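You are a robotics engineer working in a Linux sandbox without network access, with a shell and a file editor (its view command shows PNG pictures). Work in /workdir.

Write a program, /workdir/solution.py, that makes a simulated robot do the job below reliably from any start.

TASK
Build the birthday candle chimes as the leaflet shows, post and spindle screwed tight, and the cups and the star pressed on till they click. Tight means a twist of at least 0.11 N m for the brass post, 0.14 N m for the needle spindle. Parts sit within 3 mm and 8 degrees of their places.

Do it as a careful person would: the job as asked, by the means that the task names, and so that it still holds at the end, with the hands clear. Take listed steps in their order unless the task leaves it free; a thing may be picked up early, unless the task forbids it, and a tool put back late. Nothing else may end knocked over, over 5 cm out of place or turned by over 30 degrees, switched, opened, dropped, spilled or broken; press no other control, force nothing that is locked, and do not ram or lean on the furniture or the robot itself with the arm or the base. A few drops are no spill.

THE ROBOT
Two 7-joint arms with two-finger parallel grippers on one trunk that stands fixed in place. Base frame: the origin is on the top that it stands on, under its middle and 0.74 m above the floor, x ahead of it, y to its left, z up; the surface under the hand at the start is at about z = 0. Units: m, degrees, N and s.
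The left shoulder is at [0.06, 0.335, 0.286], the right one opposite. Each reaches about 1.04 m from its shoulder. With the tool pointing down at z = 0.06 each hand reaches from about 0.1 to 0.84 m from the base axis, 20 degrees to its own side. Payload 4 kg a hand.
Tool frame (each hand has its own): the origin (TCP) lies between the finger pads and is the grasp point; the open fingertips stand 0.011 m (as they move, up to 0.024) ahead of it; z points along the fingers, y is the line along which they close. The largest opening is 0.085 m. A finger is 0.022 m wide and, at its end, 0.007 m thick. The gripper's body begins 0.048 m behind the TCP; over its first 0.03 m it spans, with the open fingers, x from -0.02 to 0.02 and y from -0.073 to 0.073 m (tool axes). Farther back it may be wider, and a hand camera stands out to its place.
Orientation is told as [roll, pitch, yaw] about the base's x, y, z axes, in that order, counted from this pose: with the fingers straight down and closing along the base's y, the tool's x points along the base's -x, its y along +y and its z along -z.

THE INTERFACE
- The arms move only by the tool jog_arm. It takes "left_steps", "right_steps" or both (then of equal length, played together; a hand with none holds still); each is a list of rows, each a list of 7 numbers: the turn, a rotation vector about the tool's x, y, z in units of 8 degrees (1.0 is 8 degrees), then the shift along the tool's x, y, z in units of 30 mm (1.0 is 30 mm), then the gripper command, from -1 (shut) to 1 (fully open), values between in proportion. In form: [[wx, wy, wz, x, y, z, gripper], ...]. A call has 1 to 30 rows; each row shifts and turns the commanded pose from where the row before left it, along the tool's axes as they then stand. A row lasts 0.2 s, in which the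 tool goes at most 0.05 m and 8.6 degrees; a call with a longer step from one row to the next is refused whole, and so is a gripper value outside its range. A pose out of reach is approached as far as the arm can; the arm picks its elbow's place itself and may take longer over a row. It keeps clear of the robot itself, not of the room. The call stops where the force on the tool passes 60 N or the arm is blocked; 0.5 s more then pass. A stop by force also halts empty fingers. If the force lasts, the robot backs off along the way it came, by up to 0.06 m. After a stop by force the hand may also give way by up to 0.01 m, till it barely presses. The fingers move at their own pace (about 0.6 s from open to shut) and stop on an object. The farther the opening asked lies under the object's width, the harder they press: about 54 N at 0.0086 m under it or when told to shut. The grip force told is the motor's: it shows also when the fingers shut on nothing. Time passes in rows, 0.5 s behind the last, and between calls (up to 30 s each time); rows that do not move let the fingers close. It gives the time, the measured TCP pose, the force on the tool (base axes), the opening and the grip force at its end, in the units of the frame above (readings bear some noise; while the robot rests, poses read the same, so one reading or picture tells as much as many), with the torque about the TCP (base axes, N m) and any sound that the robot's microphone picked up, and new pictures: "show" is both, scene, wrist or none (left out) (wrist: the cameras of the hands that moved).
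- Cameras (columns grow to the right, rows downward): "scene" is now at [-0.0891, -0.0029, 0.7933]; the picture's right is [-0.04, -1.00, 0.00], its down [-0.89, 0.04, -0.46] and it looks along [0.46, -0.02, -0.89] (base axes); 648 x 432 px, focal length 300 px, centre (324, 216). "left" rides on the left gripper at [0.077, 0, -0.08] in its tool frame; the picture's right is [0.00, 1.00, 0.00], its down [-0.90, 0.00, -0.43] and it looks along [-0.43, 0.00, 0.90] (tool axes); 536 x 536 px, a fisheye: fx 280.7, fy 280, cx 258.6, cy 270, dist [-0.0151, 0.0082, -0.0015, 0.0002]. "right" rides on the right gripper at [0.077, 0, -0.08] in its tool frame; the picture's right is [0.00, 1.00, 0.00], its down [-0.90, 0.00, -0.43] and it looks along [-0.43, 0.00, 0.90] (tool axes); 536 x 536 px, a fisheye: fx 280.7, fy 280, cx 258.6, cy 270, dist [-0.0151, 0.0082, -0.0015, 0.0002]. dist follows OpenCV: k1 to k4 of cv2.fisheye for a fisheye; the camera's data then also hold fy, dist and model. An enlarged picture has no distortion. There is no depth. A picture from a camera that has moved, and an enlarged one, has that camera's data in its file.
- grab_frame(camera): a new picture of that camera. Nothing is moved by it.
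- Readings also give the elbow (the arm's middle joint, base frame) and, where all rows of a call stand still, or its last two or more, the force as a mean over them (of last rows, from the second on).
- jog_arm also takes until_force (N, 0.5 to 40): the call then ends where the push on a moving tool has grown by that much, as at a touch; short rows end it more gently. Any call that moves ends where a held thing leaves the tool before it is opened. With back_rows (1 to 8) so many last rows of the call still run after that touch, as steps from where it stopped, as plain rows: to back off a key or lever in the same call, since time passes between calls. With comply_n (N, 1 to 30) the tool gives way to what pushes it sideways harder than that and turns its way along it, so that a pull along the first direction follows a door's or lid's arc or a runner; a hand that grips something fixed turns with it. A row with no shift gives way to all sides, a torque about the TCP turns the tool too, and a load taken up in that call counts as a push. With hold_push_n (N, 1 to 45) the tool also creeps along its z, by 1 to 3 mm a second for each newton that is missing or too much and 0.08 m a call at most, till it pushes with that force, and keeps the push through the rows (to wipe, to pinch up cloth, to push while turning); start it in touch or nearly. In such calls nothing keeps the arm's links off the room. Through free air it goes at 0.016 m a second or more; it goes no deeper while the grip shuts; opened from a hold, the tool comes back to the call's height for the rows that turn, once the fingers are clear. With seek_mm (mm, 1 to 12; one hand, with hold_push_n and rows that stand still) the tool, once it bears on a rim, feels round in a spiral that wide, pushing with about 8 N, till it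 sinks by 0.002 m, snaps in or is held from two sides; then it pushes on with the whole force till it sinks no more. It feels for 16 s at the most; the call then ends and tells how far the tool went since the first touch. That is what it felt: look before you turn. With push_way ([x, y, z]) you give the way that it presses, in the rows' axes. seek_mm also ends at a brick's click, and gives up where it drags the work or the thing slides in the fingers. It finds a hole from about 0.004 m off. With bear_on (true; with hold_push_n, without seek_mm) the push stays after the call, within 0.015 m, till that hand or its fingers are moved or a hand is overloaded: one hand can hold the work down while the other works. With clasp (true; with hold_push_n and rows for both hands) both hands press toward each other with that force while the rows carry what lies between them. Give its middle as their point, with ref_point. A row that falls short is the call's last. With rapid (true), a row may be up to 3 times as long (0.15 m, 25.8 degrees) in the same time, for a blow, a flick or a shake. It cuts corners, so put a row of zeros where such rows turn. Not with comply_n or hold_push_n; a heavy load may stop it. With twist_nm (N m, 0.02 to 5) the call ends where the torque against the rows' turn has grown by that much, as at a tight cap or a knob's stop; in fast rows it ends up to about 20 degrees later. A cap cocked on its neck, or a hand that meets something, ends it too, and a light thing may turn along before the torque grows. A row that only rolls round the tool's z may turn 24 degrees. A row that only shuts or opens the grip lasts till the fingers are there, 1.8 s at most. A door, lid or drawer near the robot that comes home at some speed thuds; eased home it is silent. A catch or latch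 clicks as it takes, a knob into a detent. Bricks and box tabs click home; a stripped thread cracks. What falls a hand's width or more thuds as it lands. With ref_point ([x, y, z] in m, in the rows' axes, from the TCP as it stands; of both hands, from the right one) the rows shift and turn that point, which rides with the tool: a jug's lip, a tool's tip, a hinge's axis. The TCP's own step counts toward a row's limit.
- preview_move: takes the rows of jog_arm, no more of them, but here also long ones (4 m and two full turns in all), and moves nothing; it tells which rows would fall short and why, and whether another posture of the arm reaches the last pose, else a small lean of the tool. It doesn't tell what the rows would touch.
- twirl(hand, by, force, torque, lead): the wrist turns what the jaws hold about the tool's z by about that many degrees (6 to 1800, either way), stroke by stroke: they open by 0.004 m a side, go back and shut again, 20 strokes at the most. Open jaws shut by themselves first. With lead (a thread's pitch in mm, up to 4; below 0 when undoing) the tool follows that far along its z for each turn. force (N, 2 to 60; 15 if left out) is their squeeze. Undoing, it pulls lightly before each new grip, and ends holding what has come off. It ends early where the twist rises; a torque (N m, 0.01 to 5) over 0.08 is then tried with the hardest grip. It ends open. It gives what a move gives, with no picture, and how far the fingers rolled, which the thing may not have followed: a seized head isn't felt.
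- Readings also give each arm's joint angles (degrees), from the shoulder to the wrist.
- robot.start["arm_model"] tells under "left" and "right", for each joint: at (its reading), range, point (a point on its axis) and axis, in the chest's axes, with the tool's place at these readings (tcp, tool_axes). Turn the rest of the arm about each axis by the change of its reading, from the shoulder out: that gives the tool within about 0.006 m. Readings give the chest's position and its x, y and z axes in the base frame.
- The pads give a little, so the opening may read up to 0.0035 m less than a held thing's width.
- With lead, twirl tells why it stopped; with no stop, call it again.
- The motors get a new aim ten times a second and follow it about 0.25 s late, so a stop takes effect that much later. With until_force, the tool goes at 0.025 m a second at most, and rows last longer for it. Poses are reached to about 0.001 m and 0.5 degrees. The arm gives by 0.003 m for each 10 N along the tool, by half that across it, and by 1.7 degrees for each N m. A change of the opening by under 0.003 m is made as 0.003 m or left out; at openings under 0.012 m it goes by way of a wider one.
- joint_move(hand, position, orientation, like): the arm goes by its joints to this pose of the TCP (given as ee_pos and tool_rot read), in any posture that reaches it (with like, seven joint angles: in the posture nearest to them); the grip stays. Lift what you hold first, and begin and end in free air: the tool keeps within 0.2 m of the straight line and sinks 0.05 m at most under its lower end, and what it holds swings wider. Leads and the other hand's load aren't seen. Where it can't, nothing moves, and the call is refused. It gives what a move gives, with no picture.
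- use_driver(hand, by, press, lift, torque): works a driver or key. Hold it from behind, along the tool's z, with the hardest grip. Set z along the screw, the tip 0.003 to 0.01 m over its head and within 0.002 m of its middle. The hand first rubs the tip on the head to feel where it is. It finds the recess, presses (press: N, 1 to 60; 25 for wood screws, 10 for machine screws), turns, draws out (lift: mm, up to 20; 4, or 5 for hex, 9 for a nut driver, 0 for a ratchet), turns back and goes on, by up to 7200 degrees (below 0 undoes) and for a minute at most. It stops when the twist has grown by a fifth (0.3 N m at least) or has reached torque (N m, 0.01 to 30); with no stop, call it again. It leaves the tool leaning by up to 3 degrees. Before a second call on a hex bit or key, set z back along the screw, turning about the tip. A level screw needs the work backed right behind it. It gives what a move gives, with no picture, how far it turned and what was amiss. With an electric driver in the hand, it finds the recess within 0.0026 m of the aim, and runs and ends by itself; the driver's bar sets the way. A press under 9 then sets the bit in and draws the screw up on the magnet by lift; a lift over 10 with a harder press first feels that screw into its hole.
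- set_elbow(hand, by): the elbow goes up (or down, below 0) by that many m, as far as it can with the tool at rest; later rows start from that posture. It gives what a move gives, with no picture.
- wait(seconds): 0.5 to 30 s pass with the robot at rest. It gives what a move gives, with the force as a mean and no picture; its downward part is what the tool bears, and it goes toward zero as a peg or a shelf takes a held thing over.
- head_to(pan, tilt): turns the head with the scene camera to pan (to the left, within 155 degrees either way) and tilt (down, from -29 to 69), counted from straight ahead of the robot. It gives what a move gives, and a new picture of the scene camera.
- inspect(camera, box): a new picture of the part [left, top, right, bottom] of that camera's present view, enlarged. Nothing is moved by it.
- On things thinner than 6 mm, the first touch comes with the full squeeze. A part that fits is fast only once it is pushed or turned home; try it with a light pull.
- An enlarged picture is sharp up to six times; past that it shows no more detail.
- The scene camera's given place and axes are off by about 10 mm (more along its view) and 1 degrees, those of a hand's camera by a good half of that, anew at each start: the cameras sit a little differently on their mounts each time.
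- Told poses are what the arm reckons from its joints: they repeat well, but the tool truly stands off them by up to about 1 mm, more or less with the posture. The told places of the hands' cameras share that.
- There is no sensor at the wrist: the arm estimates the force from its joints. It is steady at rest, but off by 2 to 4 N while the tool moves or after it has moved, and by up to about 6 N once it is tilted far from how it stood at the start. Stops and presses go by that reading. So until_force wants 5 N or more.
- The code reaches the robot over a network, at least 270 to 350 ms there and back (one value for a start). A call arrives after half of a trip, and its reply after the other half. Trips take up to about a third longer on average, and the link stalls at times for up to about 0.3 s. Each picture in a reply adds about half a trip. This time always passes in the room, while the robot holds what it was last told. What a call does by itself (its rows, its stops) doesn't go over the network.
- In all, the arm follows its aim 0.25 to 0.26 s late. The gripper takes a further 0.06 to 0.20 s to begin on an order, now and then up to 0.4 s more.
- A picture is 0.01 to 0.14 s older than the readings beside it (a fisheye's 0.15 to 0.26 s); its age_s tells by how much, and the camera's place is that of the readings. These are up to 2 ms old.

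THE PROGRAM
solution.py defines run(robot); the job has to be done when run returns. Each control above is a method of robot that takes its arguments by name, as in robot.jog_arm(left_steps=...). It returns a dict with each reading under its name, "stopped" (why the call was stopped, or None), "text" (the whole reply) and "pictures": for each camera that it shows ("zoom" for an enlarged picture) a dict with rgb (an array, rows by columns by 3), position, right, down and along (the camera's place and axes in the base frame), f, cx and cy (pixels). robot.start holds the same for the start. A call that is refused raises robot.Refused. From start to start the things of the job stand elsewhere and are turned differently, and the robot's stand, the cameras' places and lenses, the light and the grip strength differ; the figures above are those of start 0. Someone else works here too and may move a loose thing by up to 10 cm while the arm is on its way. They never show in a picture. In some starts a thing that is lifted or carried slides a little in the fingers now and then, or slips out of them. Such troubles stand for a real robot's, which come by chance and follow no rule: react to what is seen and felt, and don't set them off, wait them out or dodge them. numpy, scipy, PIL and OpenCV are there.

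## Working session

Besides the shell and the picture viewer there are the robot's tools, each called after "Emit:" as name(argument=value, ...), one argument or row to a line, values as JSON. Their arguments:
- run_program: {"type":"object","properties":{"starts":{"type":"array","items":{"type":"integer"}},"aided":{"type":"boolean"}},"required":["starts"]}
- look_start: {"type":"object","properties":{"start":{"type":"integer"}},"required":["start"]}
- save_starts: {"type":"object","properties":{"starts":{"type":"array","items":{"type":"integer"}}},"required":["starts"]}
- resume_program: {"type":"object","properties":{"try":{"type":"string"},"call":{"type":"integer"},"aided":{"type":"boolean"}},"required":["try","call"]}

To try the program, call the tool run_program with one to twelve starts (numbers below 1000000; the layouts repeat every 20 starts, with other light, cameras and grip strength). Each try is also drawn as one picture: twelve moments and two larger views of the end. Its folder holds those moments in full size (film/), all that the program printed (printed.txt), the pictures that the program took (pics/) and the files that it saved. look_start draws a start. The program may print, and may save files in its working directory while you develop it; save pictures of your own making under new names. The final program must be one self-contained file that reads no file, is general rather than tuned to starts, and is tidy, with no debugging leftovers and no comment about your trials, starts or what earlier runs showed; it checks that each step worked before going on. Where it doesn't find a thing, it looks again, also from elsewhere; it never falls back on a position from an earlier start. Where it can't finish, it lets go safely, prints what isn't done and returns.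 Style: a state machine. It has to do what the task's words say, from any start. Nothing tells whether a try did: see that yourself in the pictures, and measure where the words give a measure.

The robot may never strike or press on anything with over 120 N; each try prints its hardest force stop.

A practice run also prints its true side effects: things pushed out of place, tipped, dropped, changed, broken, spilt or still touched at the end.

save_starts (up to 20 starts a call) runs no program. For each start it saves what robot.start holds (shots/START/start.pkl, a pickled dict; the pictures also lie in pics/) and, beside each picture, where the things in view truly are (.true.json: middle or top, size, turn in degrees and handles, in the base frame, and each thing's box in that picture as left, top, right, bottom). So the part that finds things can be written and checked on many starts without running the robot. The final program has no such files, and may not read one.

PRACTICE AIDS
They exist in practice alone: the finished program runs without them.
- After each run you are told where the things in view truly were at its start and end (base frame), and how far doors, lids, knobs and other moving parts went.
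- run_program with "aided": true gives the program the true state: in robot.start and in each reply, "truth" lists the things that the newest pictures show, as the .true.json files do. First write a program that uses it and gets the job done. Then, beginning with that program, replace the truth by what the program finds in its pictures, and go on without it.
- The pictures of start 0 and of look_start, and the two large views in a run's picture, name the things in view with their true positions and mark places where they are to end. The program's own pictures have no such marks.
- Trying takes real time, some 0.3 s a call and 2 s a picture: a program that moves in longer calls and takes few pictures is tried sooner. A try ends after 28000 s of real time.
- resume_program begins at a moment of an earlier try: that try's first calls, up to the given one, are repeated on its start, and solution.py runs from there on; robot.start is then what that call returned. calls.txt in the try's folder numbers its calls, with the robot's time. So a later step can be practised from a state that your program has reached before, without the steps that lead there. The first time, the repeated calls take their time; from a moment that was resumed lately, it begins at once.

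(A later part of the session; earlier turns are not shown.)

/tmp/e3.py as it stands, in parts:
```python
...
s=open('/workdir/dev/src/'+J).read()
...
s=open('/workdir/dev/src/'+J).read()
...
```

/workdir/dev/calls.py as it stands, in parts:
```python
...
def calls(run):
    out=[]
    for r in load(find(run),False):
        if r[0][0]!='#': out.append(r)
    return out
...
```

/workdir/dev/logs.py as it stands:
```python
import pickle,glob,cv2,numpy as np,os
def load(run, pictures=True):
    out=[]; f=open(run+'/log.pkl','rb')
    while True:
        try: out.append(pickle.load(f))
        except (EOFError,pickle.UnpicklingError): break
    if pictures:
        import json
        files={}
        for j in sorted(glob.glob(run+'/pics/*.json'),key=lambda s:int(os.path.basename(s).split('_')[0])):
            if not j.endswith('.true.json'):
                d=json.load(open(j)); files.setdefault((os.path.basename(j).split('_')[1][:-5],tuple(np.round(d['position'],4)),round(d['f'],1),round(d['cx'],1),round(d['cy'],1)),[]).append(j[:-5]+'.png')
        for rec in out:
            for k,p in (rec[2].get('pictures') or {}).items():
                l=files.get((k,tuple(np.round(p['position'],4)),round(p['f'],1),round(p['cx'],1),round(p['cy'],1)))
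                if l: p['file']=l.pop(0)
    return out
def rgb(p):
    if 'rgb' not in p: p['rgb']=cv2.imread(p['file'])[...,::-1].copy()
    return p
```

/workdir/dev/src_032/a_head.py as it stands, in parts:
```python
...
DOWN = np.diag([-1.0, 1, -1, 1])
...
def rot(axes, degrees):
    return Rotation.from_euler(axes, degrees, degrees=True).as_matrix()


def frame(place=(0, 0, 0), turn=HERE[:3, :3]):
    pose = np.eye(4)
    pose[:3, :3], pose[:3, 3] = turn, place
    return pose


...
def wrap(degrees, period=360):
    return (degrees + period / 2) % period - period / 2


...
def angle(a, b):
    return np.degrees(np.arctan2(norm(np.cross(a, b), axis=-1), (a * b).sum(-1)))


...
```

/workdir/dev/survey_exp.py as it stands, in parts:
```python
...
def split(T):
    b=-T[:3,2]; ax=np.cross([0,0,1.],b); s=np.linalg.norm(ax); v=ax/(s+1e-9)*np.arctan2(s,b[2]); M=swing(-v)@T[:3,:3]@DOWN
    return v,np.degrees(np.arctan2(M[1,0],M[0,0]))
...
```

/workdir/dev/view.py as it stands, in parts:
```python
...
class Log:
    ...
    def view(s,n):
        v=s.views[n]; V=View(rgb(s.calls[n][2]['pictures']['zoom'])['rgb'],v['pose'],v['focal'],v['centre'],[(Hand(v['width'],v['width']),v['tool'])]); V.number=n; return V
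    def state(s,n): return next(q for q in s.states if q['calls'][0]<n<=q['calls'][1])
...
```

```bash
cd /workdir; cat dev/src/d_vision* dev/src/e_fit* dev/src/f_search*
```

```text
# Seeing

def hidden(points, eye, bodies):
    """Which of the points the bodies, each a shape and its pose, hide from the eye."""
    behind = np.zeros(len(points), bool)
    for shape, pose in bodies:
        back = inv(pose)
        behind[~behind] = shape.hides(apply(back, points[~behind]), apply(back, eye))
    return behind


class View:
    """A pinhole picture and the pose of its camera: x right, y down, z along the view."""

    def __init__(self, rgb, pose, focal, centre, hiders=()):
        self.rgb, self.focal, self.centre, self.hiders = rgb, focal, np.array(centre), hiders
        self.pose, self.back, self.eye = pose, inv(pose), pose[:3, 3]
        self.size = np.array(rgb.shape[1::-1])
        self.gradients = {}

    def project(self, points):
        local = apply(self.back, points)
        return local[..., :2] / np.maximum(local[..., 2:], MM) * self.focal + self.centre

    def on_level(self, pixels, height):
        """The points at that height which the pixels show."""
        rays = np.c_[(pixels - self.centre) / self.focal, np.ones(len(pixels))] @ self.pose[:3, :3].T
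        return self.eye + rays * (height - self.eye[2]) / rays[:, 2:]

    def frames(self, points):
        pixels = self.project(points)
        return ((pixels > 3) & (pixels < self.size - 4)).all(-1)

    def sees(self, points, things):
        seen, bodies = self.frames(points), [(thing.kind.shape, thing.pose) for thing in things]
        seen[seen] = ~hidden(points[seen], self.eye, [*self.hiders, *bodies])
        return seen

    def gradient(self, blur):
        if blur not in self.gradients:
            lab = cv2.GaussianBlur(cv2.cvtColor(self.rgb.astype(np.float32) / 255, cv2.COLOR_RGB2Lab), (0, 0), blur)
            across, down = (cv2.Scharr(lab, -1, k, 1 - k, scale=blur / 32) for k in (1, 0))
            pairs = (across, across), (across, down), (down, down)
            self.gradients[blur] = np.dstack([np.einsum("ijk,ijk->ij", a, b) for a, b in pairs])
        return self.gradients[blur]


def edge_strength(tensor, nx, ny):
    """How much more the colour changes along the normal than across it."""
    xx, xy, yy = tensor[..., 0], tensor[..., 1], tensor[..., 2]
    along = np.maximum(xx * (nx * nx) + xy * (2 * nx * ny) + yy * (ny * ny), 0)
    return np.maximum(np.sqrt(along) - np.sqrt(np.maximum(xx + yy - along, 0)), 0)


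def from_above(views, low, high, pixel):
    """Pictures from one eye, joined into the straight-down view of the table between two corners."""
    eye = views[0].eye
    size = np.ceil((np.array(high) - low)[::-1] / pixel).astype(int)
    pose = frame(eye, np.c_[-Y, -X, -Z])
    joined = View(np.zeros((*size[::-1], 3), np.uint8), pose, eye[2] / pixel, (high - eye[:2])[::-1] / pixel)
    corners = np.array([(0, 0), (1, 0), (1, 1), (0, 1)], np.float32) * size.astype(np.float32)
    for view in sorted(views, key=lambda v: v.focal):
        warp = cv2.getPerspectiveTransform(view.project(joined.on_level(corners, 0)).astype(np.float32), corners)
        shrink = view.focal / joined.focal
        source = cv2.GaussianBlur(view.rgb, (0, 0), 0.35 * shrink) if shrink > 1.3 else view.rgb
        covered = cv2.warpPerspective(np.full(view.size[::-1], 255, np.uint8), warp, size) == 255
        joined.rgb[covered] = cv2.warpPerspective(source, warp, size)[covered]
    return joined


Fit = namedtuple("Fit", "pose information score")
FINE = 0.8 * MM


def known_to(shift, turn, axes=HERE, lever=(0, 0, 0)):
    """The information matrix of a pose known to so many mm and degrees, at a lever from its origin."""
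    change = np.eye(6)
    change[:3, 3:] = np.cross(np.eye(3), lever).T
    change = np.kron(np.eye(2), axes[:3, :3].T) @ change
    return change.T / np.r_[np.ones(3) * shift * MM, np.ones(3) * np.radians(turn)] ** 2 @ change


def loosened(information, shift, turn):
    return inv(inv(information) + inv(known_to(shift, turn)))


def find_edges(shape, pose, view, others, reach):
    """Looks for the picture's edges across those of the shape.

    Gives the edge points, how each moves in the picture, how far off the clearest edges lie there
    and how clear they are. Lengths in the picture are counted in units of the reach.
    """
    pixel = norm(apply(pose, shape.middle) - view.eye) / view.focal
    reach = max(reach / pixel, 3)
    points, ways = shape.edges(apply(inv(pose), view.eye), max(shape.radius / 20, 3 * pixel))
    points, ways = apply(pose, points), ways @ pose[:3, :3].T
    seen = view.sees(points, others) & (norm(np.cross(ways, unit(points - view.eye)), axis=1) > 0.25)
    points, ways = points[seen], ways[seen]
    if not len(points):
        return points, ways, np.zeros((0, 4)), np.zeros((0, 4))
    pixels, local = view.project(points), apply(view.back, points)
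    normals = unit(view.project(points + 0.1 * MM * ways) - pixels)[:, ::-1] * [1, -1]
    steps = np.linspace(-1, 1, int(np.clip(3 * reach, 13, 61)))
    probes = (pixels[:, None] + reach * steps[:, None] * normals[:, None]).astype(np.float32)
    tensor = cv2.remap(view.gradient(1.2 if reach < 25 else 2.4), probes, None, cv2.INTER_LINEAR)
    strength = edge_strength(tensor, normals[:, :1], normals[:, 1:])
    left, middle, right = strength[:, :-2], strength[:, 1:-1], strength[:, 2:]
    crests = middle * ((middle >= left) & (middle > right))
    best = np.arange(len(points))[:, None], np.argsort(-crests)[:, :4]
    share = (left - right)[best] / np.minimum((left - 2 * middle + right)[best], -1e-6) / 2
    offsets = steps[1 + best[1]] + np.clip(share, -0.5, 0.5) * (steps[1] - steps[0])
    slopes = np.c_[normals, -(normals * local[:, :2]).sum(1) / local[:, 2]] * view.focal / local[:, 2:] / reach
    return points, slopes @ view.pose[:3, :3].T, offsets, crests[best] ** 2 / (crests[best] ** 2 + 0.5)


def fit(shape, expected, prior, views, others=(), reach=4 * MM):
    """The pose near the expected one at which the shape's edges lie on those of the pictures.

    Each round follows many starts at once, since like edges lie side by side. The shape's size is
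    free by a little, so that it is not trusted too far as a sign of distance. The score is the
    share of the edges that were found.
    """
    pose, chance, votes = expected, np.random.default_rng(0), 60
    weights = np.diag([0] * 6 + [0.005 ** -2])
    weights[:6, :6] = prior
    for width in [reach, *np.geomspace(reach, FINE, 1 + math.ceil(math.log2(reach / FINE)))]:
        edges = [find_edges(shape, pose, view, others, width) for view in views]
        points, slopes, offsets, clear = map(np.concatenate, zip(*edges))
        if len(points) < 12:
            return Fit(expected, prior, 0)
        growth = (slopes * (points - apply(pose, shape.middle))).sum(1)
        jacobian = np.c_[slopes, np.cross(points - pose[:3, 3], slopes), growth]
        drift = np.r_[between(expected, pose), 0]
        scatter = np.linalg.cholesky(inv(weights + 25 * jacobian.T @ jacobian / len(points)))
        steps = chance.normal(size=(40, 7)) @ scatter.T * np.linspace(0, 1.5, 40)[:, None]
        for tolerance in np.geomspace(0.35, max(0.08, 0.3 * FINE / width), 7):
            misfit = offsets - (steps @ jacobian.T)[..., None]
            match = clear * np.exp(-0.5 * (misfit / tolerance) ** 2)
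            weighted = jacobian.T * match.max(2)[:, None] * votes / len(points) / tolerance ** 2
            normal = weighted @ jacobian + weights
            targets = offsets[np.arange(len(points)), match.argmax(2)]
            steps = np.linalg.solve(normal, weighted @ targets[..., None] - (weights @ drift)[:, None])[..., 0]
        scores = match.max(2).mean(1)
        best = np.argmax(votes * scores - ((steps + drift) @ weights * (steps + drift)).sum(1) / 2)
        pose = nudge(pose, steps[best, :6])
    return Fit(pose, inv(inv(normal[best])[:6, :6]), scores[best])


def camera_error(views, fits):
    """How a hand camera sits off its told pose, and the pose of the flat-lying thing it saw."""
    scales = [np.linalg.cholesky(loosened(found.information, 0.4, 0.06)).T for found in fits]

    def poses(guess):
        return nudge(HERE, guess[:6]), frame([*guess[6:8], 0], rot("z", guess[8]))

    def misfit(guess):
        error, pose = poses(guess)
        seen = [view.pose @ inv(error) @ view.back @ pose for view in views]
        return np.r_[guess[:3] / 0.01, guess[3:6] / 0.02,
                     np.ravel([scale @ between(f.pose, s) for scale, f, s in zip(scales, fits, seen)])]

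    first = fits[0].pose
    guess = np.r_[np.zeros(6), first[:2, 3], heading(first[:, 0])]
    return poses(least_squares(misfit, guess, x_scale=[MM] * 8 + [0.1], loss="soft_l1").x)


def calibration(views, base):
    """A camera's error and the base's pose from views of the base, and how well each view then shows it there."""
    error = HERE

    def fits(prior, reach):
        return [fit(BASE.shape, base, prior, [view], reach=reach * MM) for view in views]

    for prior, reach in (known_to(10, 1), 16), (known_to(5, 1), 3):
        more, base = camera_error(views, fits(prior, reach))
        views = [View(view.rgb, view.pose @ more, view.focal, view.centre, view.hiders) for view in views]
        error = error @ more
    return error, base, [found.score for found in fits(known_to(0.3, 0.2), 1)]


def tints_of(rgb):
    """For each of the parts' colours, how well each pixel has it, from 0 to 1."""
    red, green, blue = np.log(cv2.GaussianBlur(rgb, (0, 0), 0.8).astype(np.float32) + 2).transpose(2, 0, 1)
    green, blue, lit = green - red, blue - green, red > 3
    yellow = green - blue / 2.2
    wood = np.median(yellow[lit & (blue < -0.4)]) if (lit & (blue < -0.4)).any() else 0
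    margins = [(yellow - wood - 0.08) / 0.08, np.minimum(-0.66 - green, green - blue + 0.1) / 0.12,
               np.minimum(-0.72 - green, blue - green) / 0.12, np.minimum((blue + 0.45) / 0.3, (0.08 - blue) / 0.1),
               (blue - 0.02) / 0.08]
    return np.clip(0.5 + np.array(margins), 0, 1) * lit


def edge_maps(view):
    """For each of eight directions, how clear an edge lies at or beside each pixel, from 0 to 1."""
    maps = []
    for nx, ny in ring(1, np.arange(8) * 22.5).astype(np.float32):
        strength = edge_strength(view.gradient(1.0), nx, ny)
        step = np.array([round(ny), round(nx)])
        crest = (strength >= np.roll(strength, step, (0, 1))) & (strength >= np.roll(strength, -step, (0, 1)))
        clear = crest * strength ** 2 / (strength ** 2 + 1)
        maps.append(np.maximum(cv2.dilate(clear, np.ones((3, 3))), 0.5 * cv2.dilate(clear, np.ones((5, 5)))))
    return np.array(maps)


def resting(kind, turn, level):
    """The pose of a part so turned, with its middle over the origin and its lowest point at the level."""
    middle = turn @ kind.shape.middle
    return frame([-middle[0], -middle[1], level - (kind.shape.points @ turn[2]).min()], turn)


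@functools.cache
def template(shape, way):
    """Sixty of the edge points that are seen from afar along this way, and their directions."""
    way = unit(np.array(way))
    points, ways = shape.edges(shape.middle + 0.35 * way, shape.radius / 20)
    length = np.cumsum(norm(np.cross(ways, way), axis=1))
    chosen = np.searchsorted(length, (np.arange(60) + 0.5) / 60 * length[-1])
    return points[chosen], ways[chosen]


def match(kind, pose, view, maps, tile):
    """Slides a resting part over a straight-down view's edge maps. Yields the scores and poses at the peaks."""
    margin = (maps.shape[1] - view.size[1]) // 2
    windows = np.lib.stride_tricks.sliding_window_view(maps, (tile, tile), (1, 2))
    height = np.median(apply(pose, kind.shape.points)[:, 2])

    def placed(pixel):
        return frame(view.on_level(np.array([pixel]), height)[0] * [1, 1, 0]) @ pose

    for corner in itertools.product(*(range(0, size, tile) for size in view.size)):
        centred = placed(np.add(corner, tile // 2))
        way = unit((view.eye - apply(centred, kind.shape.middle)) @ pose[:3, :3])
        points, ways = template(kind.shape, tuple(np.round(7 * way)))
        pixels, ahead = view.project(apply(centred, [points, points + MM * ways]))
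        directions = np.round(heading((ahead - pixels).T) / 22.5 + 4).astype(int) % 8
        columns, rows = np.clip(pixels + 0.5 + margin - tile // 2, 0, np.array(windows.shape[2:0:-1]) - 1).astype(int).T
        scores = windows[directions, rows, columns].sum(0, dtype=np.uint16)
        least = 0.35 * 255 * len(points)
        if scores.max() > least:
            peaks = (scores > least) & (scores == cv2.dilate(scores, np.ones((9, 9))))
            for row, column in np.argwhere(peaks):
                yield scores[row, column] / 255 / len(points), placed(np.add(corner, (column, row)))


class Sight:
    """The pictures taken from one place, of the table about a spot."""

    def __init__(self, views, spot, span):
        self.views = views
        self.overhead = functools.cache(lambda pixel: from_above(views, spot[:2] - span, spot[:2] + span, pixel))
        self.edges = functools.cache(lambda pixel: edge_maps(self.overhead(pixel)))
        self.tints = functools.cache(lambda pixel: tints_of(self.overhead(pixel).rgb))

    def cards(self, pixel):
        """The outlines, in pixels, of the leaflets that stand behind the work."""
        view = self.overhead(pixel)
        white = np.uint8(self.tints(pixel)[WHITE] > 0.95)
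        white[max(0, int(view.project([0.42, 0, 0])[1])):] = 0
        for step, size in (cv2.MORPH_CLOSE, 0.006), (cv2.MORPH_OPEN, 0.018):
            white = cv2.morphologyEx(white, step, np.ones([int(size / pixel) | 1] * 2))
        outlines = cv2.findContours(white, cv2.RETR_EXTERNAL, cv2.CHAIN_APPROX_SIMPLE)[0]
        return [cv2.convexHull(outline)[:, 0] for outline in outlines if cv2.contourArea(outline) * pixel ** 2 > 0.001]

    def card_points(self):
        """Points on the leaflets, which lean back from their lower edges."""
        feet = [self.overhead(0.00125).on_level(outline, 0) for outline in self.cards(0.00125)]
        feet = np.vstack([np.zeros((0, 3)), *(along_lines(foot, np.roll(foot, 1, 0), 0.015)[0] for foot in feet)])
        return (feet + np.arange(0, 0.26, 0.015)[:, None, None] * [0.6, 0, 1]).reshape(-1, 3)

    def candidates(self, kind, rests, known):
        """Scores and rough poses of what looks like the kind and is none of the known things."""
        pixel = 0.00125 if kind.shape.radius < 0.06 else 0.0025
        view = self.overhead(pixel)
        tint = cv2.dilate(self.tints(pixel)[list(kind.tints)].max(0), np.ones((5, 5)))
        taken = np.zeros(tint.shape, np.uint8)
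        cv2.fillPoly(taken, self.cards(pixel), 1)
        for thing in known:
            points = thing.points
            points = points[view.frames(points) & (points[:, 2] > (0.024 if thing.kind in SLABS else -1))]
            taken[tuple(view.project(points).round().astype(int).T[::-1])] = 1
        taken = cv2.dilate(taken, np.ones((5, 5)))
        weighted = np.uint8(self.edges(pixel) * (55 + 200 * tint) * (1 - 0.8 * taken))
        maps = np.pad(weighted, ((0, 0), (150, 150), (150, 150)))
        for rest in rests:
            period = 360 if any(rest) else kind.period
            sway = kind.shape.radius * (1 if kind.period else np.sin(np.radians(rest[1])))
            for yaw in np.linspace(0, period, int(np.radians(period) * sway / (3.5 * pixel)) + 1, endpoint=False):
                pose = resting(kind, rot("xyz", [*rest, yaw]), 0.006)
                heights = apply(pose, kind.shape.points)[:, 2]
                tile = int(np.clip(1.5 * (view.eye[2] - heights.mean()) / heights.std(), 20, 112))
                yield from match(kind, pose, view, maps, tile)


def discover(kind, count, rests, sights, known):
    """Up to so many things of the kind in the sights, apart from the known ones, each with its views."""
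    rough = [(score, pose, sight) for sight in sights for score, pose in sight.candidates(kind, rests, known)]
    rough.sort(key=lambda candidate: -candidate[0])
    spots, fits = [], []
    for score, pose, sight in rough:
        if score < 0.6 * rough[0][0]:
            break
        marks = apply(pose, [kind.shape.middle, kind.shape.middle + 0.02 * Z])
        tried = next((spot for spot in spots if norm(spot[0][1][0] - marks[0]) < 0.02), [])
        if not tried and len(spots) < count + 3:
            spots.append(tried)
        elif len(tried) in (0, 3) or any(s is sight and norm(marks - m, axis=1).max() < 0.007 for s, m in tried):
            continue
        tried.append((sight, marks))
        views = [view for view in sight.views if view.frames(marks).any()] or sight.views
        found = fit(kind.shape, pose, known_to([5, 5, 10], [12, 12, 8], lever=marks[0] - pose[:3, 3]), views)
        fits.append((score + found.score, Thing(kind, found.pose), views))
    things = []
    for score, thing, views in sorted(fits, key=lambda found: -found[0]):
        if score > 1.1 and all(norm(thing.middle[:2] - other.middle[:2]) > 0.02 for other, _ in things):
            things.append((thing, views))
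    return things[:count]


def nearest_rest(kind, pose):
    """The pose tipped about the part's middle into the nearest way in which it can lie flat."""
    spins = rot("z", np.arange(0, 360, kind.period or 2)[:, None])
    ups = (rot("xy", kind.rests)[:, 2] @ spins).reshape(-1, 3) @ pose[:3, :3].T
    middle = frame(kind.shape.middle)
    return tipped(pose @ middle, ups[ups[:, 2].argmax()], Z) @ inv(middle)


def grounded(kind, pose, eye, level):
    """The pose moved along the line of sight till the part touches the level, and the lever to where it does."""
    for _ in range(3):
        points = apply(pose, kind.shape.points)
        heights = points[:, 2] - level(points)
        lever = points[heights.argmin()] - pose[:3, 3]
        way = apply(pose, kind.shape.middle) - eye
        pose = frame(-way / way[2] * heights.min()) @ pose
    return pose, lever


def locate(kind, guess, views, others):
    """Fits a loose part.

    One picture tells its distance badly, so the ways in which it may rest are tried. If it fits
    poorly, it may lean on something, so it is also tried tipped to all sides.
    """
    def refined(start, level, shift, turn):
        pose, lever = grounded(kind, start, views[-1].eye, level)
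        return fit(kind.shape, pose, known_to(shift, turn, lever=lever), views, others, 2 * MM)

    def unbound(start):
        return fit(kind.shape, start, known_to([4, 4, 6], 8, lever=start[:3, :3] @ kind.shape.middle), views, others)

    top, middle, free = functools.partial(ground, others), frame(kind.shape.middle), unbound(guess)
    if 0.3 < free.score < 0.66:
        leaning = (unbound(tipped(free.pose @ middle, Z, np.r_[way, 1]) @ inv(middle)) for way in ring(0.4, TURNS[::4]))
        free = max([free, *leaning], key=lambda found: found.score + 0.1 * (found is free))
    sunk = grounded(kind, free.pose, views[-1].eye, top)[0][2, 3] > free.pose[2, 3] + 3 * MM
    options = [(0, refined(free.pose, top, [2, 2, 0.5], 3)), (-0.3 if sunk else -0.16, free)]
    flat = nearest_rest(kind, free.pose)
    if apart(flat, free.pose)[1] < 35:
        under = top(apply(flat, [kind.shape.middle]))
        options.append((0.06, refined(flat, lambda _: under, [2, 2, 0.1], [0.3, 0.3, 4])))
        if kind.holder and angle(flat[:3, 2], Z) < 1:
            options.append((0.1, refined(flat, lambda _: kind.holder * MM, [2, 2, 0.1], [0.5, 0.5, 4])))
    odds, found = max(options, key=lambda option: option[0] + option[1].score)
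    return found._replace(score=found.score + min(odds, 0))


def holders(kind, parts, sights, others):
    """The board under the bracket or the rack under the candles, which lie one way round or the other."""
    if kind is BRACKET and parts:
        holder, spot, way = BOARD, parts[0].pose[:3, 3], parts[0].pose[:3, 0]
    elif kind is CANDLE and len(parts) > 1:
        a, b = max(itertools.combinations([part.middle for part in parts], 2), key=lambda pair: norm(pair[0] - pair[1]))
        holder, spot, way = RACK, (a + b) / 2, b - a
    else:
        return []
    views = [view for sight in sights for view in sight.views]
    guesses = [frame(spot * [1, 1, 0], rot("z", heading(way) + turn)) for turn in (0, 180)]
    prior = known_to([4, 4, 0.1], [0.05, 0.05, 2])
    fits = [fit(holder.shape, guess, prior, views, others, 8 * MM) for guess in guesses]
    return [Thing(holder, max(fits, key=lambda found: found.score).pose)]
```

```bash
cd /workdir; cat dev/seeks.py; cat /tmp/yaws.py; ls runs 2>/dev/null | tail -5; ls | tail -30
```

```text
exec(open('/workdir/dev/view.py').read().split("if __name__")[0])
for d in sorted(sum((glob.glob(f'/workdir/runs/{a}_*') for a in sys.argv[1:]),[])):
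    run=os.path.basename(d); L=Log(run)
    for s in L.states:
        if s['name']!='insert' or not s['fits']: continue
        name=s['fits'][0][0]
        for n in range(s['calls'][0]+1,s['calls'][1]+1):
            _,a,r=L.calls[n]
            if 'seek_mm' in a:
                h='left' if 'left_steps' in a else 'right'; r0=L.calls[n-1][2]
                d=(np.array(r[h+'_ee_pos'])-r0[h+'_ee_pos'])*1e3
                txt=' | '.join(l for l in r.get('text','').split('\n') if not re.match(r'(left|right|chest|head|time)',l))
                if name!='spindle' or norm(d[:2])>1.5: print(run[:3]+run[9:],n,name,np.round(d,1),'dt %.0f'%(r['time']-r0['time']),txt[:150])
exec(open('/workdir/dev/view.py').read().split("if __name__")[0])
for d in sorted(sum((glob.glob(f'/workdir/runs/{a}*') for a in sys.argv[1:]),[])):
    run=os.path.basename(d); L=Log(run); now={}; last=None; out=[]
    start=[s for s in L.states if s['name']=='tighten' and s['result']=='State.REVIEW']
    if len(start)<2: continue
    for n,(name,_,r) in enumerate(L.calls):
        for t in r.get('truth') or []:
            for k in 'base','post','bracket','spindle':
                if t['name'].split()[-1]==k: now[k]=t['yaw']
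        if n>=start[-1]['calls'][1]:
            rel=(wrap(now['post']-now['base']),wrap(now['bracket']-now['base'],90),wrap(now['spindle']-now['post']))
            if last is None or max(abs(a-b) for a,b in zip(rel,last))>1.5: out.append('%d:%s %d/%d/%d'%(n,L.state(n)['name'][:3],*rel)); last=rel
    print(run,' | '.join(out))
032_start212
032_start213
032_start215
032_start216
032_start218
dev
layouts.txt
pics
runs
shots
solution.py
start0
```

```bash
cd /workdir; cat dev/view.py; cat dev/calls.py; cat dev/truth.py; sed -n 300,335p dev/src/g_hand.py
```

```text
"""view.py RUN out first last : overlays of the best fit of each kind on the pictures of those calls"""
exec(open('/workdir/dev/data.py').read())
from calls import find
KINDS={k.name:k for k in (BASE,BRACKET,WHEEL,POST,CANDLE,BELL,CUP,SPINDLE,STAR,BOARD,RACK)}
class Log:
    def __init__(s,run):
        s.dir=find(run); s.calls=[]; s.views={}; s.states=[]; cards=None
        for name,args,r,*_ in load(s.dir):
            if name=='#view': s.views[r['number']]=r
            elif name=='#state':
                cards=r['snap']['cards'] if r['snap']['cards'] is not None else cards; r['snap']['cards']=cards; s.states.append(r)
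            else: s.calls.append((name,args,r))
    def view(s,n):
        v=s.views[n]; V=View(rgb(s.calls[n][2]['pictures']['zoom'])['rgb'],v['pose'],v['focal'],v['centre'],[(Hand(v['width'],v['width']),v['tool'])]); V.number=n; return V
    def state(s,n): return next(q for q in s.states if q['calls'][0]<n<=q['calls'][1])
    def before(s,n): return [q for q in s.states if q['calls'][1]<n][-1]
    def things(s,n):
        q=s.before(n)['snap']; T=[Thing(KINDS[k],p,None,f,b) for k,p,_,f,b in q['things']]
        for t,(_,_,seat,_,_) in zip(T,q['things']): t.seat=seat and Seat(STEPS[seat[0]],T[seat[1]],seat[2])
        return T
    def job(s,n):
        class R: start=None; Refused=Exception
        R.start=dict(s.calls[0][2]); R.start['pictures']={h:dict(p,rgb=np.zeros((536,536,3))) for h,p in R.start['pictures'].items()}
        job=Job(R); q=s.before(n)['snap']; job.things=T=s.things(n); get=lambda i:None if i is None else T[i]
        job.base,job.part,job.cards,job.arm,job.lay=T[0],get(q['part']),q['cards'],job.arms[q['arm']],q['lay']
        job.seat=q['seat'] and Seat(STEPS[q['seat'][0]],T[q['seat'][1]],q['seat'][2])
        last=[r for _,_,r in s.calls[:s.before(n)['calls'][1]+1] if 'left_ee_pos' in r][-1]
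        for a,d in zip(job.arms,q['arms']): a.note(last); a.camera,a.opening,a.held,a.load,a.calibrated=d['camera'],d['opening'],d['held'],get(d['load']),d['calibrated']
        return job
    def picture(s,n):
        v=s.view(n); im=v.rgb[...,::-1].copy(); best={}
        for k,e,p,sc,ns in s.state(n)['fits']:
            if n in ns and (k not in best or sc>=best[k][1] or s.state(n)['name']=='approach'): best[k]=(p,sc)
        for k,(p,sc) in best.items(): overlay(KINDS[k].shape,p,v,im,gap=7*norm(p[:3,3]-v.eye)/v.focal)
        cv2.putText(im,f"{n} {s.state(n)['name']} "+' '.join(f'{k}{sc:.2f}' for k,(p,sc) in best.items()),(4,18),0,0.6,(255,255,255),2); return im
if __name__=='__main__':
    L=Log(sys.argv[1]); ns=[int(x) for x in sys.argv[3:]]; ns=ns if len(ns)==2 else [min(L.views,key=lambda v:abs(v-n)) for n in ns]; ns=[n for n in L.views if ns[0]<=n<=ns[1]] if len(ns)==2 else ns
    mont([L.picture(n) for n in ns],sys.argv[2],min(len(ns),4 if len(ns)>6 else 3),400 if len(ns)>6 else 500)
"""calls.py RUN first last [t]"""
import sys,glob,re; sys.path.insert(0,'/workdir/dev')
from logs import load
import numpy as np
np.set_printoptions(suppress=True,linewidth=200)
def find(run): return glob.glob(f'/workdir/runs/{run}*')[0] if '_' not in run else glob.glob(f'/workdir/runs/*_start{run.split("_")[1]}')[-1] if run[0]=='_' else f'/workdir/runs/{run}'
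def calls(run):
    out=[]
    for r in load(find(run),False):
        if r[0][0]!='#': out.append(r)
    return out
if __name__=='__main__':
    C=calls(sys.argv[1]); a,b=map(int,sys.argv[2:4])
    for n in range(a,min(b+1,len(C))):
        name,args,r=C[n][:3]; h=args.get('hand') or args.get('camera') or ('left' if 'left_steps' in args else 'right')
        rows=np.array(args.get(h+'_steps',np.zeros((0,7)))); opts={k:(np.round(v,2).tolist()) for k,v in args.items() if not k.endswith('steps') and k not in('hand','camera','box','push_way')}
        s=f'{n} {name[:7]} {h[0]} '
        if len(rows): s+=f'{len(rows)}r d={np.round(rows[:,3:6].sum(0)*30,1).tolist()} w={np.round(rows[:,:3].sum(0)*8,1).tolist()} g{(rows[-1,6]+1)*42.5:.1f} '
        s+=str(opts or '').replace("'","")
        if h+'_ee_pos' in r: s+=f" t{r['time']:.0f} p={np.round(np.array(r[h+'_ee_pos'])*1e3,1).tolist()} r={r[h+'_tool_rot']} F={r[h+'_contact_force']} Tz={r[h+'_ft_torque'][2]} w{r[h+'_width']*1e3:.1f}/{r[h+'_finger_force']:.0f}"
        if r.get('stopped'): s+=' STOP '+r['stopped'][:70]
        if 'refused' in r: s+=' REFUSED '+r['refused'][:200]
        m=re.search('heard:.*',r.get('text','')); s+=' '+m.group(0)[:60] if m else ''
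        if name=='preview_move': s+=r.get('text','')[:40 if 'every row' in r.get('text','') else 260].replace('\n',' ')
        print(s.replace(', ',' '))
        if len(sys.argv)>4: print('    ',' | '.join(l for l in r.get('text','').split('\n') if not re.match(r'(left|right|chest|head|time)',l))[:500])
"""truth.py RUN name first last"""
exec(open('/workdir/dev/view.py').read().split("if __name__")[0])
L=Log(sys.argv[1]); last=None; a,b=map(int,sys.argv[3:5])
for n,(name,_,r) in enumerate(L.calls):
    if a<=n<=b:
        now=[(t['centre'],t['yaw'],t['tilt']) for t in r.get('truth') or [] if sys.argv[2] in t['name'].split()[-1]]
        if now and now!=last: print(n,L.state(n)['name'] if n else '',*now); last=now

    def attempt(self, *path, pace=30):
        """Goes along the path as far as the arm has room. Tells whether that was all the way."""
        with contextlib.suppress(Cramped):
            self.jog(self.rows(path, pace, 8.3))
        return apart(self.pose, path[-1])[0] < 8

    def rise(self, height, obstacles):
        """Goes up clear of things. Where the arm has no room for that, it edges toward the middle of its reach."""
        for _ in range(5):
            clear = self.hand.way_up(self.pose, obstacles)[0]
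            if self.attempt(clear, raised(clear, max(0, height - clear[2, 3]))):
                return
            ways = heading(0.42 * X - self.wrist(self.pose)) + np.array([0, 25, -25, 50, -50, 75, -75])
            asides = np.array([frame([*step, 0]) @ self.pose for step in ring(0.04, ways)])
            free = asides[self.hand.gaps(asides, obstacles) > 6 * MM]
            if not len(free) or not self.attempt(free[0]):
                return

    def unwind(self, goal, obstacles):
        """Brings the arm back into its elbow-up posture, high above the table and toward the goal."""
        self.rise(0.4, obstacles)
        if self.pose[2, 3] < 0.3:
            raise Trouble(f"the {self.side} hand cannot rise")
        way = float(np.clip(heading(self.wrist(goal)), -50, 50))
        place = [*(self.shoulder[:2] + ring(0.42, way)[0]).tolist(), 0.4]
        self.note(self.robot.joint_move(hand=self.side, position=place, orientation=[0, 0, wrap(180 + way)],
                                        like=[-self.sign * way, 15, 0, 75, 0, 90, 0]))
        self.cramped = False

    def route(self, goal, obstacles):
        """The way to the goal, if the arm can go it."""
        if self.cramped or abs(self.swivel) > 55 and not self.load:
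            self.unwind(goal, obstacles)
        for path in self.ways(goal, obstacles):
            with contextlib.suppress(self.robot.Refused):
```

```bash
cd /workdir; export OMP_NUM_THREADS=1; time python3 dev/seeks.py 029 030 031 032 2>&1 | tail -40
```

```text
02988 340 cup [-1.6 -0.9 -5.9] dt 6 the left tool went since the first touch: [-0.001, -0.0007, -0.0002] | stopped in row 5 (left hand): it sank and bears again, or is held from two side
02988 508 spindle [ 2.3 -1.1 -0.9] dt 17 the right tool went since the first touch: [0.002, -0.0012, -0.0008]
02991 688 bell [  0.5   1.1 -26. ] dt 10 the left tool went since the first touch: [-0.0003, 0.0014, -0.0015] | stopped in row 5 (left hand): it sank and bears again, or is held from two side
031110 168 cup [ 0.  -3.5 -0.8] dt 17 the right tool went since the first touch: [-0.0001, -0.0035, -0.0011]
031110 175 cup [ 1.8 -3.1 -0.9] dt 17 the right tool went since the first touch: [0.0017, -0.0029, -0.0008]
031110 182 cup [-0.5 -3.3 -1. ] dt 17 the right tool went since the first touch: [-0.0005, -0.0033, -0.001]
031110 189 cup [-0.3 -2.9 -0.3] dt 18 the right tool went since the first touch: [-0.0002, -0.003, -0.0004]
03190 497 spindle [-0.2 -1.8 -0.8] dt 18 the right tool went since the first touch: [-0.0002, -0.0016, -0.0007]
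03192 203 cup [-0.8 -1.1 -4.3] dt 10 the right tool went since the first touch: [-0.0006, -0.0008, 0.0001] | stopped in row 5 (right hand): it sank and bears again, or is held from two si
03193 391 candle [ 1.2  0.9 -4.2] dt 17 the left tool went since the first touch: [0.0012, 0.0014, -0.0043]
03193 457 bracket [  1.6   8.3 -20. ] dt 8 the left tool went since the first touch: [0.0016, 0.0084, -0.0201] | stopped in row 5 (left hand): it sank and bears again, or is held from two sides
03195 254 cup [0.3 1.3 0.4] dt 8 the left tool went since the first touch: [0.0003, 0.0011, 0.0003] | stopped in row 5 (left hand): it sank and bears again, or is held from two sides;
03195 261 cup [ 0.6  0.5 -6.9] dt 3 the left tool went since the first touch: [0.0003, 0.0004, -0.0058] | stopped in row 5 (left hand): it sank and bears again, or is held from two sides
03196 497 spindle [-1.8 -1.  79.8] dt 18 the right tool went since the first touch: [-0.0018, -0.0008, 0.0798]
03196 504 spindle [-3.2 -0.6 -3.2] dt 10 the right tool went since the first touch: [-0.0033, -0.0004, -0.003] | stopped in row 5 (right hand): it sank and bears again, or is held from two si
032200 252 cup [ 0.2 -1.1 -5.5] dt 7 the left tool went since the first touch: [0.0, -0.0008, 0.0002] | stopped in row 5 (left hand): it sank and bears again, or is held from two sides; t
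032201 244 cup [ 1.   0.4 -7.7] dt 3 the right tool went since the first touch: [0.0009, 0.0002, -0.0072] | stopped in row 5 (right hand): it sank and bears again, or is held from two sid
032201 284 cup [ 0.1  0.8 -5.2] dt 10 the right tool went since the first touch: [0.0, 0.0001, 0.0] | stopped in row 5 (right hand): it sank and bears again, or is held from two sides; the
032201 503 spindle [-1.2 -1.3 -3.4] dt 8 the left tool went since the first touch: [-0.0012, -0.0011, -0.0032] | stopped in row 5 (left hand): it sank and bears again, or is held from two sid
032205 301 cup [-2.  -0.6 -4.9] dt 6 the left tool went since the first touch: [-0.0013, 0.0, 0.0] | stopped in row 5 (left hand): it sank and bears again, or is held from two sides; the 
032205 450 bracket [ -1.5   0.4 -15.9] dt 8 the left tool went since the first touch: [-0.0015, 0.0001, -0.0006] | stopped in row 5 (left hand): it sank and bears again, or is held from two side
032205 476 spindle [ 0.   1.6 -0.7] dt 17 the left tool went since the first touch: [0.0, 0.0014, -0.0008]
032210 544 spindle [ 1.3  0.8 -0.7] dt 17 the right tool went since the first touch: [0.0014, 0.0008, -0.0007]
032210 819 bell [ -1.6   0.6 -14.8] dt 4 the right tool went since the first touch: [-0.0014, 0.0006, -0.0137] | stopped in row 5 (right hand): it sank and bears again, or is held from two si
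032210 825 bell [ 0.1  0.1 -4.9] dt 17 the right tool went since the first touch: [0.0001, 0.0, -0.005]
032210 870 bell [-1.  -0.2 -4.1] dt 10 the right tool went since the first touch: [-0.0012, -0.0002, -0.0035] | stopped in row 5 (right hand): it sank and bears again, or is held from two s
032210 877 bell [-3.9  1.9 -4.6] dt 11 the right tool went since the first touch: [-0.0036, 0.0015, -0.0036] | stopped in row 5 (right hand): it sank and bears again, or is held from two si
032210 884 bell [-5.7 -0.3 -6. ] dt 8 the right tool went since the first touch: [-0.0058, -0.0004, -0.0057] | stopped in row 5 (right hand): it sank and bears again, or is held from two s
032210 891 bell [ 1.3  1.9 -5.4] dt 4 the right tool went since the first touch: [0.0011, 0.0019, -0.0055] | stopped in row 5 (right hand): it sank and bears again, or is held from two sid
032210 956 bell [ 0.6  1.  -2.8] dt 16 the right tool went since the first touch: [0.0007, 0.0008, -0.0027] | stopped in row 5 (right hand): it sank and bears again, or is held from two sid
032210 963 bell [ 0.6  1.2 -4.7] dt 7 the right tool went since the first touch: [0.0006, 0.0011, -0.0008] | stopped in row 5 (right hand): it sank and bears again, or is held from two sid
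032210 970 bell [-4.8 -0.8 -3.9] dt 17 the right tool went since the first touch: [-0.0049, -0.001, -0.0016]
032210 978 bell [-0.8  0.1 -5.1] dt 15 the right tool went since the first touch: [-0.0008, -0.0006, -0.0012] | stopped in row 5 (right hand): it sank and bears again, or is held from two s
032210 1023 bell [ 0.4 -0.7 -2. ] dt 18 the right tool went since the first touch: [0.0004, -0.001, -0.0019]
032210 1031 bell [ 2.  -0.1 -3.7] dt 9 the right tool went since the first touch: [0.0022, -0.0001, -0.0031] | stopped in row 5 (right hand): it sank and bears again, or is held from two si
032210 1038 bell [ 2.5 -0.8 -3.9] dt 9 the right tool went since the first touch: [0.0024, -0.0008, -0.0004] | stopped in row 5 (right hand): it sank and bears again, or is held from two si
032210 1044 bell [ 1.6 -0.1 -4.2] dt 17 the right tool went since the first touch: [0.0015, -0.0002, -0.0036]
032213 612 bell [ -0.5   1.8 -25.4] dt 8 the left tool went since the first touch: [-0.0003, 0.0017, -0.0011] | stopped in row 5 (left hand): it sank and bears again, or is held from two side
032215 506 spindle [ 1.1 -1.5 -0.6] dt 12 the right tool went since the first touch: [0.0009, -0.0015, -0.0005] | stopped in row 5 (right hand): it sank and bears again, or is held from two si
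032216 288 cup [ 0.5  2.5 -5. ] dt 8 the left tool went since the first touch: [0.0002, 0.0028, 0.0003] | stopped in row 5 (left hand): it sank and bears again, or is held from two sides;
real	0m6.336s
user	0m6.098s
sys	0m0.228s
```

```bash
cd /workdir; export OMP_NUM_THREADS=1; cat > /tmp/yaws2.py <<'EOF'
exec(open('/workdir/dev/view.py').read().split("if __name__")[0])
for d in sorted(sum((glob.glob(f'/workdir/runs/{a}*') for a in sys.argv[1:]),[])):
    run=os.path.basename(d); L=Log(run); now={}; last=None; out=[]
    start=[s for s in L.states if s['name']=='tighten']
    if len(start)<2: continue
    for n,(name,_,r) in enumerate(L.calls):
        seen=set()
        for t in r.get('truth') or []:
            for k in 'base','post','bracket','spindle':
                if t['name'].split()[-1]==k: now[k]=t['yaw']; seen.add(k)
        if n>=start[0]['calls'][0] and {'post','base'}<=seen:
            rel=wrap(now['post']-now['base'])
            if last is None or abs(rel-last)>0.4: out.append('%d:%s %.1f'%(n,L.state(n)['name'][:3],rel)); last=rel
    print(run[:3]+run[9:],' | '.join(out))
EOF
python3 /tmp/yaws2.py 032 031 029_start84 029_start91
```

```text
02984 118:scr 82.0 | 132:tig 81.0 | 139:tig 82.0 | 472:scr 81.0 | 482:scr 82.0 | 520:tig 81.0 | 526:tig 82.0 | 591:ins 85.0
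02991 117:scr 114.0 | 131:tig 112.0 | 132:tig 109.0
031104 117:scr 80.0 | 131:tig 77.0 | 482:scr 78.0 | 507:scr 77.0
031110 119:scr 14.0 | 563:ins 13.0 | 601:scr 14.0
03185 118:scr 106.0 | 138:tig 105.0 | 139:tig 106.0 | 475:scr 105.0 | 480:scr 106.0 | 490:scr 105.0 | 500:scr 106.0 | 505:scr 105.0 | 510:scr 106.0
03190 119:scr 24.0 | 133:tig 21.0 | 134:tig 19.0 | 135:tig 16.0 | 136:tig 14.0 | 177:pre 15.0 | 243:ins 14.0 | 252:pre 15.0 | 257:pre 14.0 | 534:scr 15.0
03192 116:scr 25.0 | 130:tig 22.0 | 131:tig 19.0 | 132:tig 17.0 | 203:ins 18.0 | 536:tig 17.0 | 577:ins 18.0 | 578:ins 17.0 | 606:ins 18.0
03194 118:scr -1.0
03195 116:scr 12.0 | 274:pre 11.0 | 309:pre 12.0 | 470:ins 11.0
03197 115:scr 31.0 | 507:ins 32.0 | 549:scr 31.0
03198 118:scr 164.0 | 132:tig 163.0 | 133:tig 162.0 | 462:ins 163.0 | 495:scr 162.0 | 500:scr 163.0 | 527:tig 162.0
03199 116:scr 17.0
032200 116:scr 133.0 | 130:tig 131.0 | 131:tig 129.0
032201 117:scr 31.0 | 131:tig 29.0
032203 117:scr -158.0
032205 116:scr 111.0 | 130:tig 109.0 | 131:tig 106.0 | 132:tig 105.0
032206 116:scr -74.0 | 706:ins -73.0
032207 115:scr 18.0 | 129:tig 15.0 | 130:tig 14.0 | 323:pre 15.0 | 525:scr 14.0
032210 118:scr 25.0 | 132:tig 22.0 | 133:tig 19.0 | 134:tig 16.0 | 135:tig 14.0 | 544:ins 15.0 | 609:tig 14.0 | 870:ins 16.0 | 871:ins 17.0 | 876:ins 16.0 | 877:ins 21.0 | 956:ins 20.0 | 963:ins 18.0 | 970:ins 25.0 | 977:ins 24.0 | 978:ins 26.0 | 1023:ins 25.0 | 1024:ins 26.0 | 1031:ins 23.0 | 1037:ins 25.0 | 1038:ins 22.0 | 1044:ins 20.0
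032212 116:scr 25.0 | 485:ins 26.0
032213 118:scr -57.0 | 132:tig -60.0 | 133:tig -62.0 | 612:ins -61.0
032215 137:scr 31.0 | 250:pre 32.0
032216 121:scr -150.0 | 221:pre -149.0
032218 118:scr 169.0 | 132:tig 167.0 | 133:tig 164.0 | 134:tig 161.0
```

```bash
cd /workdir; ls runs/032_start213 | head -20; cat runs/032_start213/printed.txt | tail -20; export OMP_NUM_THREADS=1; python3 dev/calls.py 032_start213 128 142; python3 - <<'EOF'
exec(open('/workdir/dev/view.py').read().split("if __name__")[0])
L=Log('032_start213')
for n in (612,613,614,615):
    r=L.calls[n][2]
    for t in r.get('truth') or []:
        if t['name'].split()[-1] in('post','bracket'): print(n,t)
EOF
```

```text
calls.txt
film
film.png
log.pkl
pics
printed.txt
solution.py
trace.txt
end 1402s pos1 cup4 can4 bra1 spi1 bel2 whe1 sta1
128 jog_arm r 1r d=[0.2 -0.1 0.0] w=[0.0 0.0 3.3] g31.0  t246 p=[265.3 48.6 111.0] r=[0.0 0.0 144.8] F=[0.7 0.2 0.8] Tz=-0.06 w31.1/0
129 jog_arm r 1r d=[0.1 -0.1 0.0] w=[0.0 0.0 3.0] g31.0  t247 p=[265.4 49.4 111.1] r=[0.0 0.0 141.5] F=[-0.2 0.3 -0.5] Tz=-0.04 w31.1/0
130 jog_arm r 1r d=[0.0 0.0 0.0] w=[0.0 0.0 0.0] g13.0  t249 p=[265.0 48.7 111.9] r=[0.1 0.0 141.5] F=[-0.2 0.0 -0.1] Tz=-0.01 w21.6/33
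131 jog_arm r 1r d=[0.0 -0.0 2.5] w=[0.0 -0.0 -0.0] g13.0  t250 p=[265.1 48.8 111.9] r=[0.1 0.0 141.6] F=[-0.9 -1.5 6.3] Tz=0.0 w21.6/32
132 jog_arm r 1r d=[-0.0 -0.0 -0.0] w=[0.0 -0.0 3.0] g13.0  t251 p=[265.0 48.8 111.9] r=[0.1 0.0 139.0] F=[0.1 -1.1 7.0] Tz=0.12 w21.6/32
133 jog_arm r 1r d=[-0.0 -0.0 -0.0] w=[0.0 -0.0 3.0] g13.0  t252 p=[265.0 48.8 111.8] r=[0.0 0.0 136.3] F=[-0.3 -2.1 5.7] Tz=0.36 w21.6/32
134 jog_arm r 1r d=[-0.0 -0.0 0.0] w=[0.0 0.0 3.0] g13.0  t253 p=[265.0 48.9 111.7] r=[0.0 0.0 133.3] F=[0.0 -1.5 5.7] Tz=0.3 w21.6/33
135 jog_arm r 1r d=[-0.0 -0.0 0.0] w=[0.0 0.0 3.0] g13.0  t254 p=[264.9 49.0 111.6] r=[-0.1 0.0 130.1] F=[-0.1 -2.0 6.1] Tz=0.21 w22.0/33
136 jog_arm r 1r d=[-0.0 -0.0 0.0] w=[0.0 0.0 3.0] g13.0  t255 p=[264.8 49.2 111.4] r=[-0.2 0.0 127.0] F=[0.7 -1.8 6.0] Tz=0.26 w21.6/32
137 jog_arm r 1r d=[-0.0 -0.0 0.0] w=[0.0 0.0 3.0] g13.0  t256 p=[264.9 49.3 111.5] r=[0.0 -0.2 124.0] F=[-0.6 -0.9 5.7] Tz=0.24 w21.6/32
138 jog_arm r 1r d=[-0.0 0.0 -2.5] w=[-0.0 -0.0 -0.0] g13.0  t257 p=[264.9 49.2 111.5] r=[0.0 -0.2 124.0] F=[0.1 3.1 -0.5] Tz=0.21 w21.6/32
139 jog_arm r 1r d=[0.0 0.0 0.0] w=[0.0 0.0 0.0] g30.6  t259 p=[264.9 49.1 111.4] r=[0.0 -0.2 123.5] F=[-0.5 1.6 -0.7] Tz=0.03 w30.4/0
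140 jog_arm r 3r d=[-0.0 0.0 -35.0] w=[-0.0 -0.0 0.0] g30.6  t260 p=[265.3 48.6 146.4] r=[-0.1 -0.3 123.5] F=[-0.7 1.8 -0.8] Tz=-0.11 w30.4/0
141 preview r 7r d=[-75.3 10.9 -89.5] w=[-0.1 0.3 -11.5] g30.6 every row is in reach
142 jog_arm r 8r d=[-75.3 10.9 -89.5] w=[-0.1 0.3 -11.5] g30.6  t263 p=[210.4 101.8 235.9] r=[0.1 0.1 134.8] F=[0.5 1.2 -0.6] Tz=-0.05 w30.4/0
612 {'name': 'steel bell bracket', 'centre': [0.266, 0.049, 0.123], 'size': [0.104, 0.022, 0.034], 'yaw': -101.0, 'tilt': 0, 'foot_top_z': [0.106, 0.14]}
612 {'name': 'brass post', 'centre': [0.266, 0.049, 0.075], 'size': [0.022, 0.022, 0.097], 'yaw': -72.0, 'tilt': 0, 'foot_top_z': [0.026, 0.123]}
613 {'name': 'steel bell bracket', 'centre': [0.266, 0.049, 0.123], 'size': [0.104, 0.022, 0.034], 'yaw': -101.0, 'tilt': 0, 'foot_top_z': [0.106, 0.14]}
613 {'name': 'brass post', 'centre': [0.266, 0.049, 0.075], 'size': [0.022, 0.022, 0.097], 'yaw': -72.0, 'tilt': 0, 'foot_top_z': [0.026, 0.123]}
614 {'name': 'steel bell bracket', 'centre': [0.266, 0.049, 0.123], 'size': [0.104, 0.022, 0.034], 'yaw': -101.0, 'tilt': 0, 'foot_top_z': [0.106, 0.14]}
614 {'name': 'brass post', 'centre': [0.266, 0.049, 0.075], 'size': [0.022, 0.022, 0.097], 'yaw': -72.0, 'tilt': 0, 'foot_top_z': [0.026, 0.123]}
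615 {'name': 'steel bell bracket', 'centre': [0.266, 0.049, 0.123], 'size': [0.104, 0.022, 0.034], 'yaw': -101.0, 'tilt': 0, 'foot_top_z': [0.106, 0.14]}
615 {'name': 'brass post', 'centre': [0.266, 0.049, 0.075], 'size': [0.022, 0.022, 0.097], 'yaw': -72.0, 'tilt': 0, 'foot_top_z': [0.026, 0.123]}
```

```bash
cd /workdir; export OMP_NUM_THREADS=1; cat > /tmp/bellseek.py <<'EOF'
exec(open('/workdir/dev/view.py').read().split("if __name__")[0])
for d in sorted(sum((glob.glob(f'/workdir/runs/{a}_*') for a in sys.argv[1:]),[])):
    run=os.path.basename(d)
    if not os.path.exists(d+'/log.pkl'): continue
    try: L=Log(run)
    except Exception as e: print(run,'skip'); continue
    for s in L.states:
        if s['name']!='insert' or not s['fits']: continue
        name=s['fits'][0][0]
        if name!='bell': continue
        for n in range(s['calls'][0]+1,s['calls'][1]+1):
            _,a,r=L.calls[n]
            if 'seek_mm' in a and run!='032_start210':
                h='left' if 'left_steps' in a else 'right'; r0=L.calls[n-1][2]
                dd=(np.array(r[h+'_ee_pos'])-r0[h+'_ee_pos'])*1e3
                P=frame(r0[h+'_ee_pos'],rot('xyz',r0[h+'_tool_rot']))@DOWN
                f=np.cross(P[:3,1],Z); side=np.cross(Z,f)
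                print(run,n,'farther %.1f side %.1f down %.1f'%(dd@f,dd@side,dd[2]),'lean %.0f'%angle(P[:3,2],-Z),s['result'])
EOF
python3 /tmp/bellseek.py 024 025 026 027 028 029 030 031 032
```

```text
025_start40 631 farther 1.0 side 0.8 down -0.4 lean 30 TROUBLE the bell does not go in
025_start40 637 farther -0.9 side -0.6 down -0.5 lean 29 TROUBLE the bell does not go in
025_start40 644 farther -0.8 side -0.2 down -0.4 lean 30 TROUBLE the bell does not go in
025_start44 817 farther -1.4 side -2.2 down -18.9 lean 15 State.CHECK
026_start54 639 farther 0.1 side 1.0 down -24.8 lean 14 State.CHECK
026_start54 671 farther 1.0 side 0.7 down -24.4 lean 32 State.CHECK
026_start65 649 farther -2.7 side -1.0 down -20.9 lean 4 State.CHECK
026_start69 636 farther 0.3 side 2.1 down -29.8 lean 18 State.CHECK
029_start84 561 farther 0.6 side 0.6 down -6.9 lean 2 TROUBLE the bell has left the fingers
029_start84 591 farther -1.0 side -3.2 down -16.7 lean 3 State.CHECK
029_start91 688 farther 1.1 side -0.5 down -26.0 lean 22 State.CHECK
032_start213 612 farther -1.3 side -1.3 down -25.4 lean 15 State.CHECK
```

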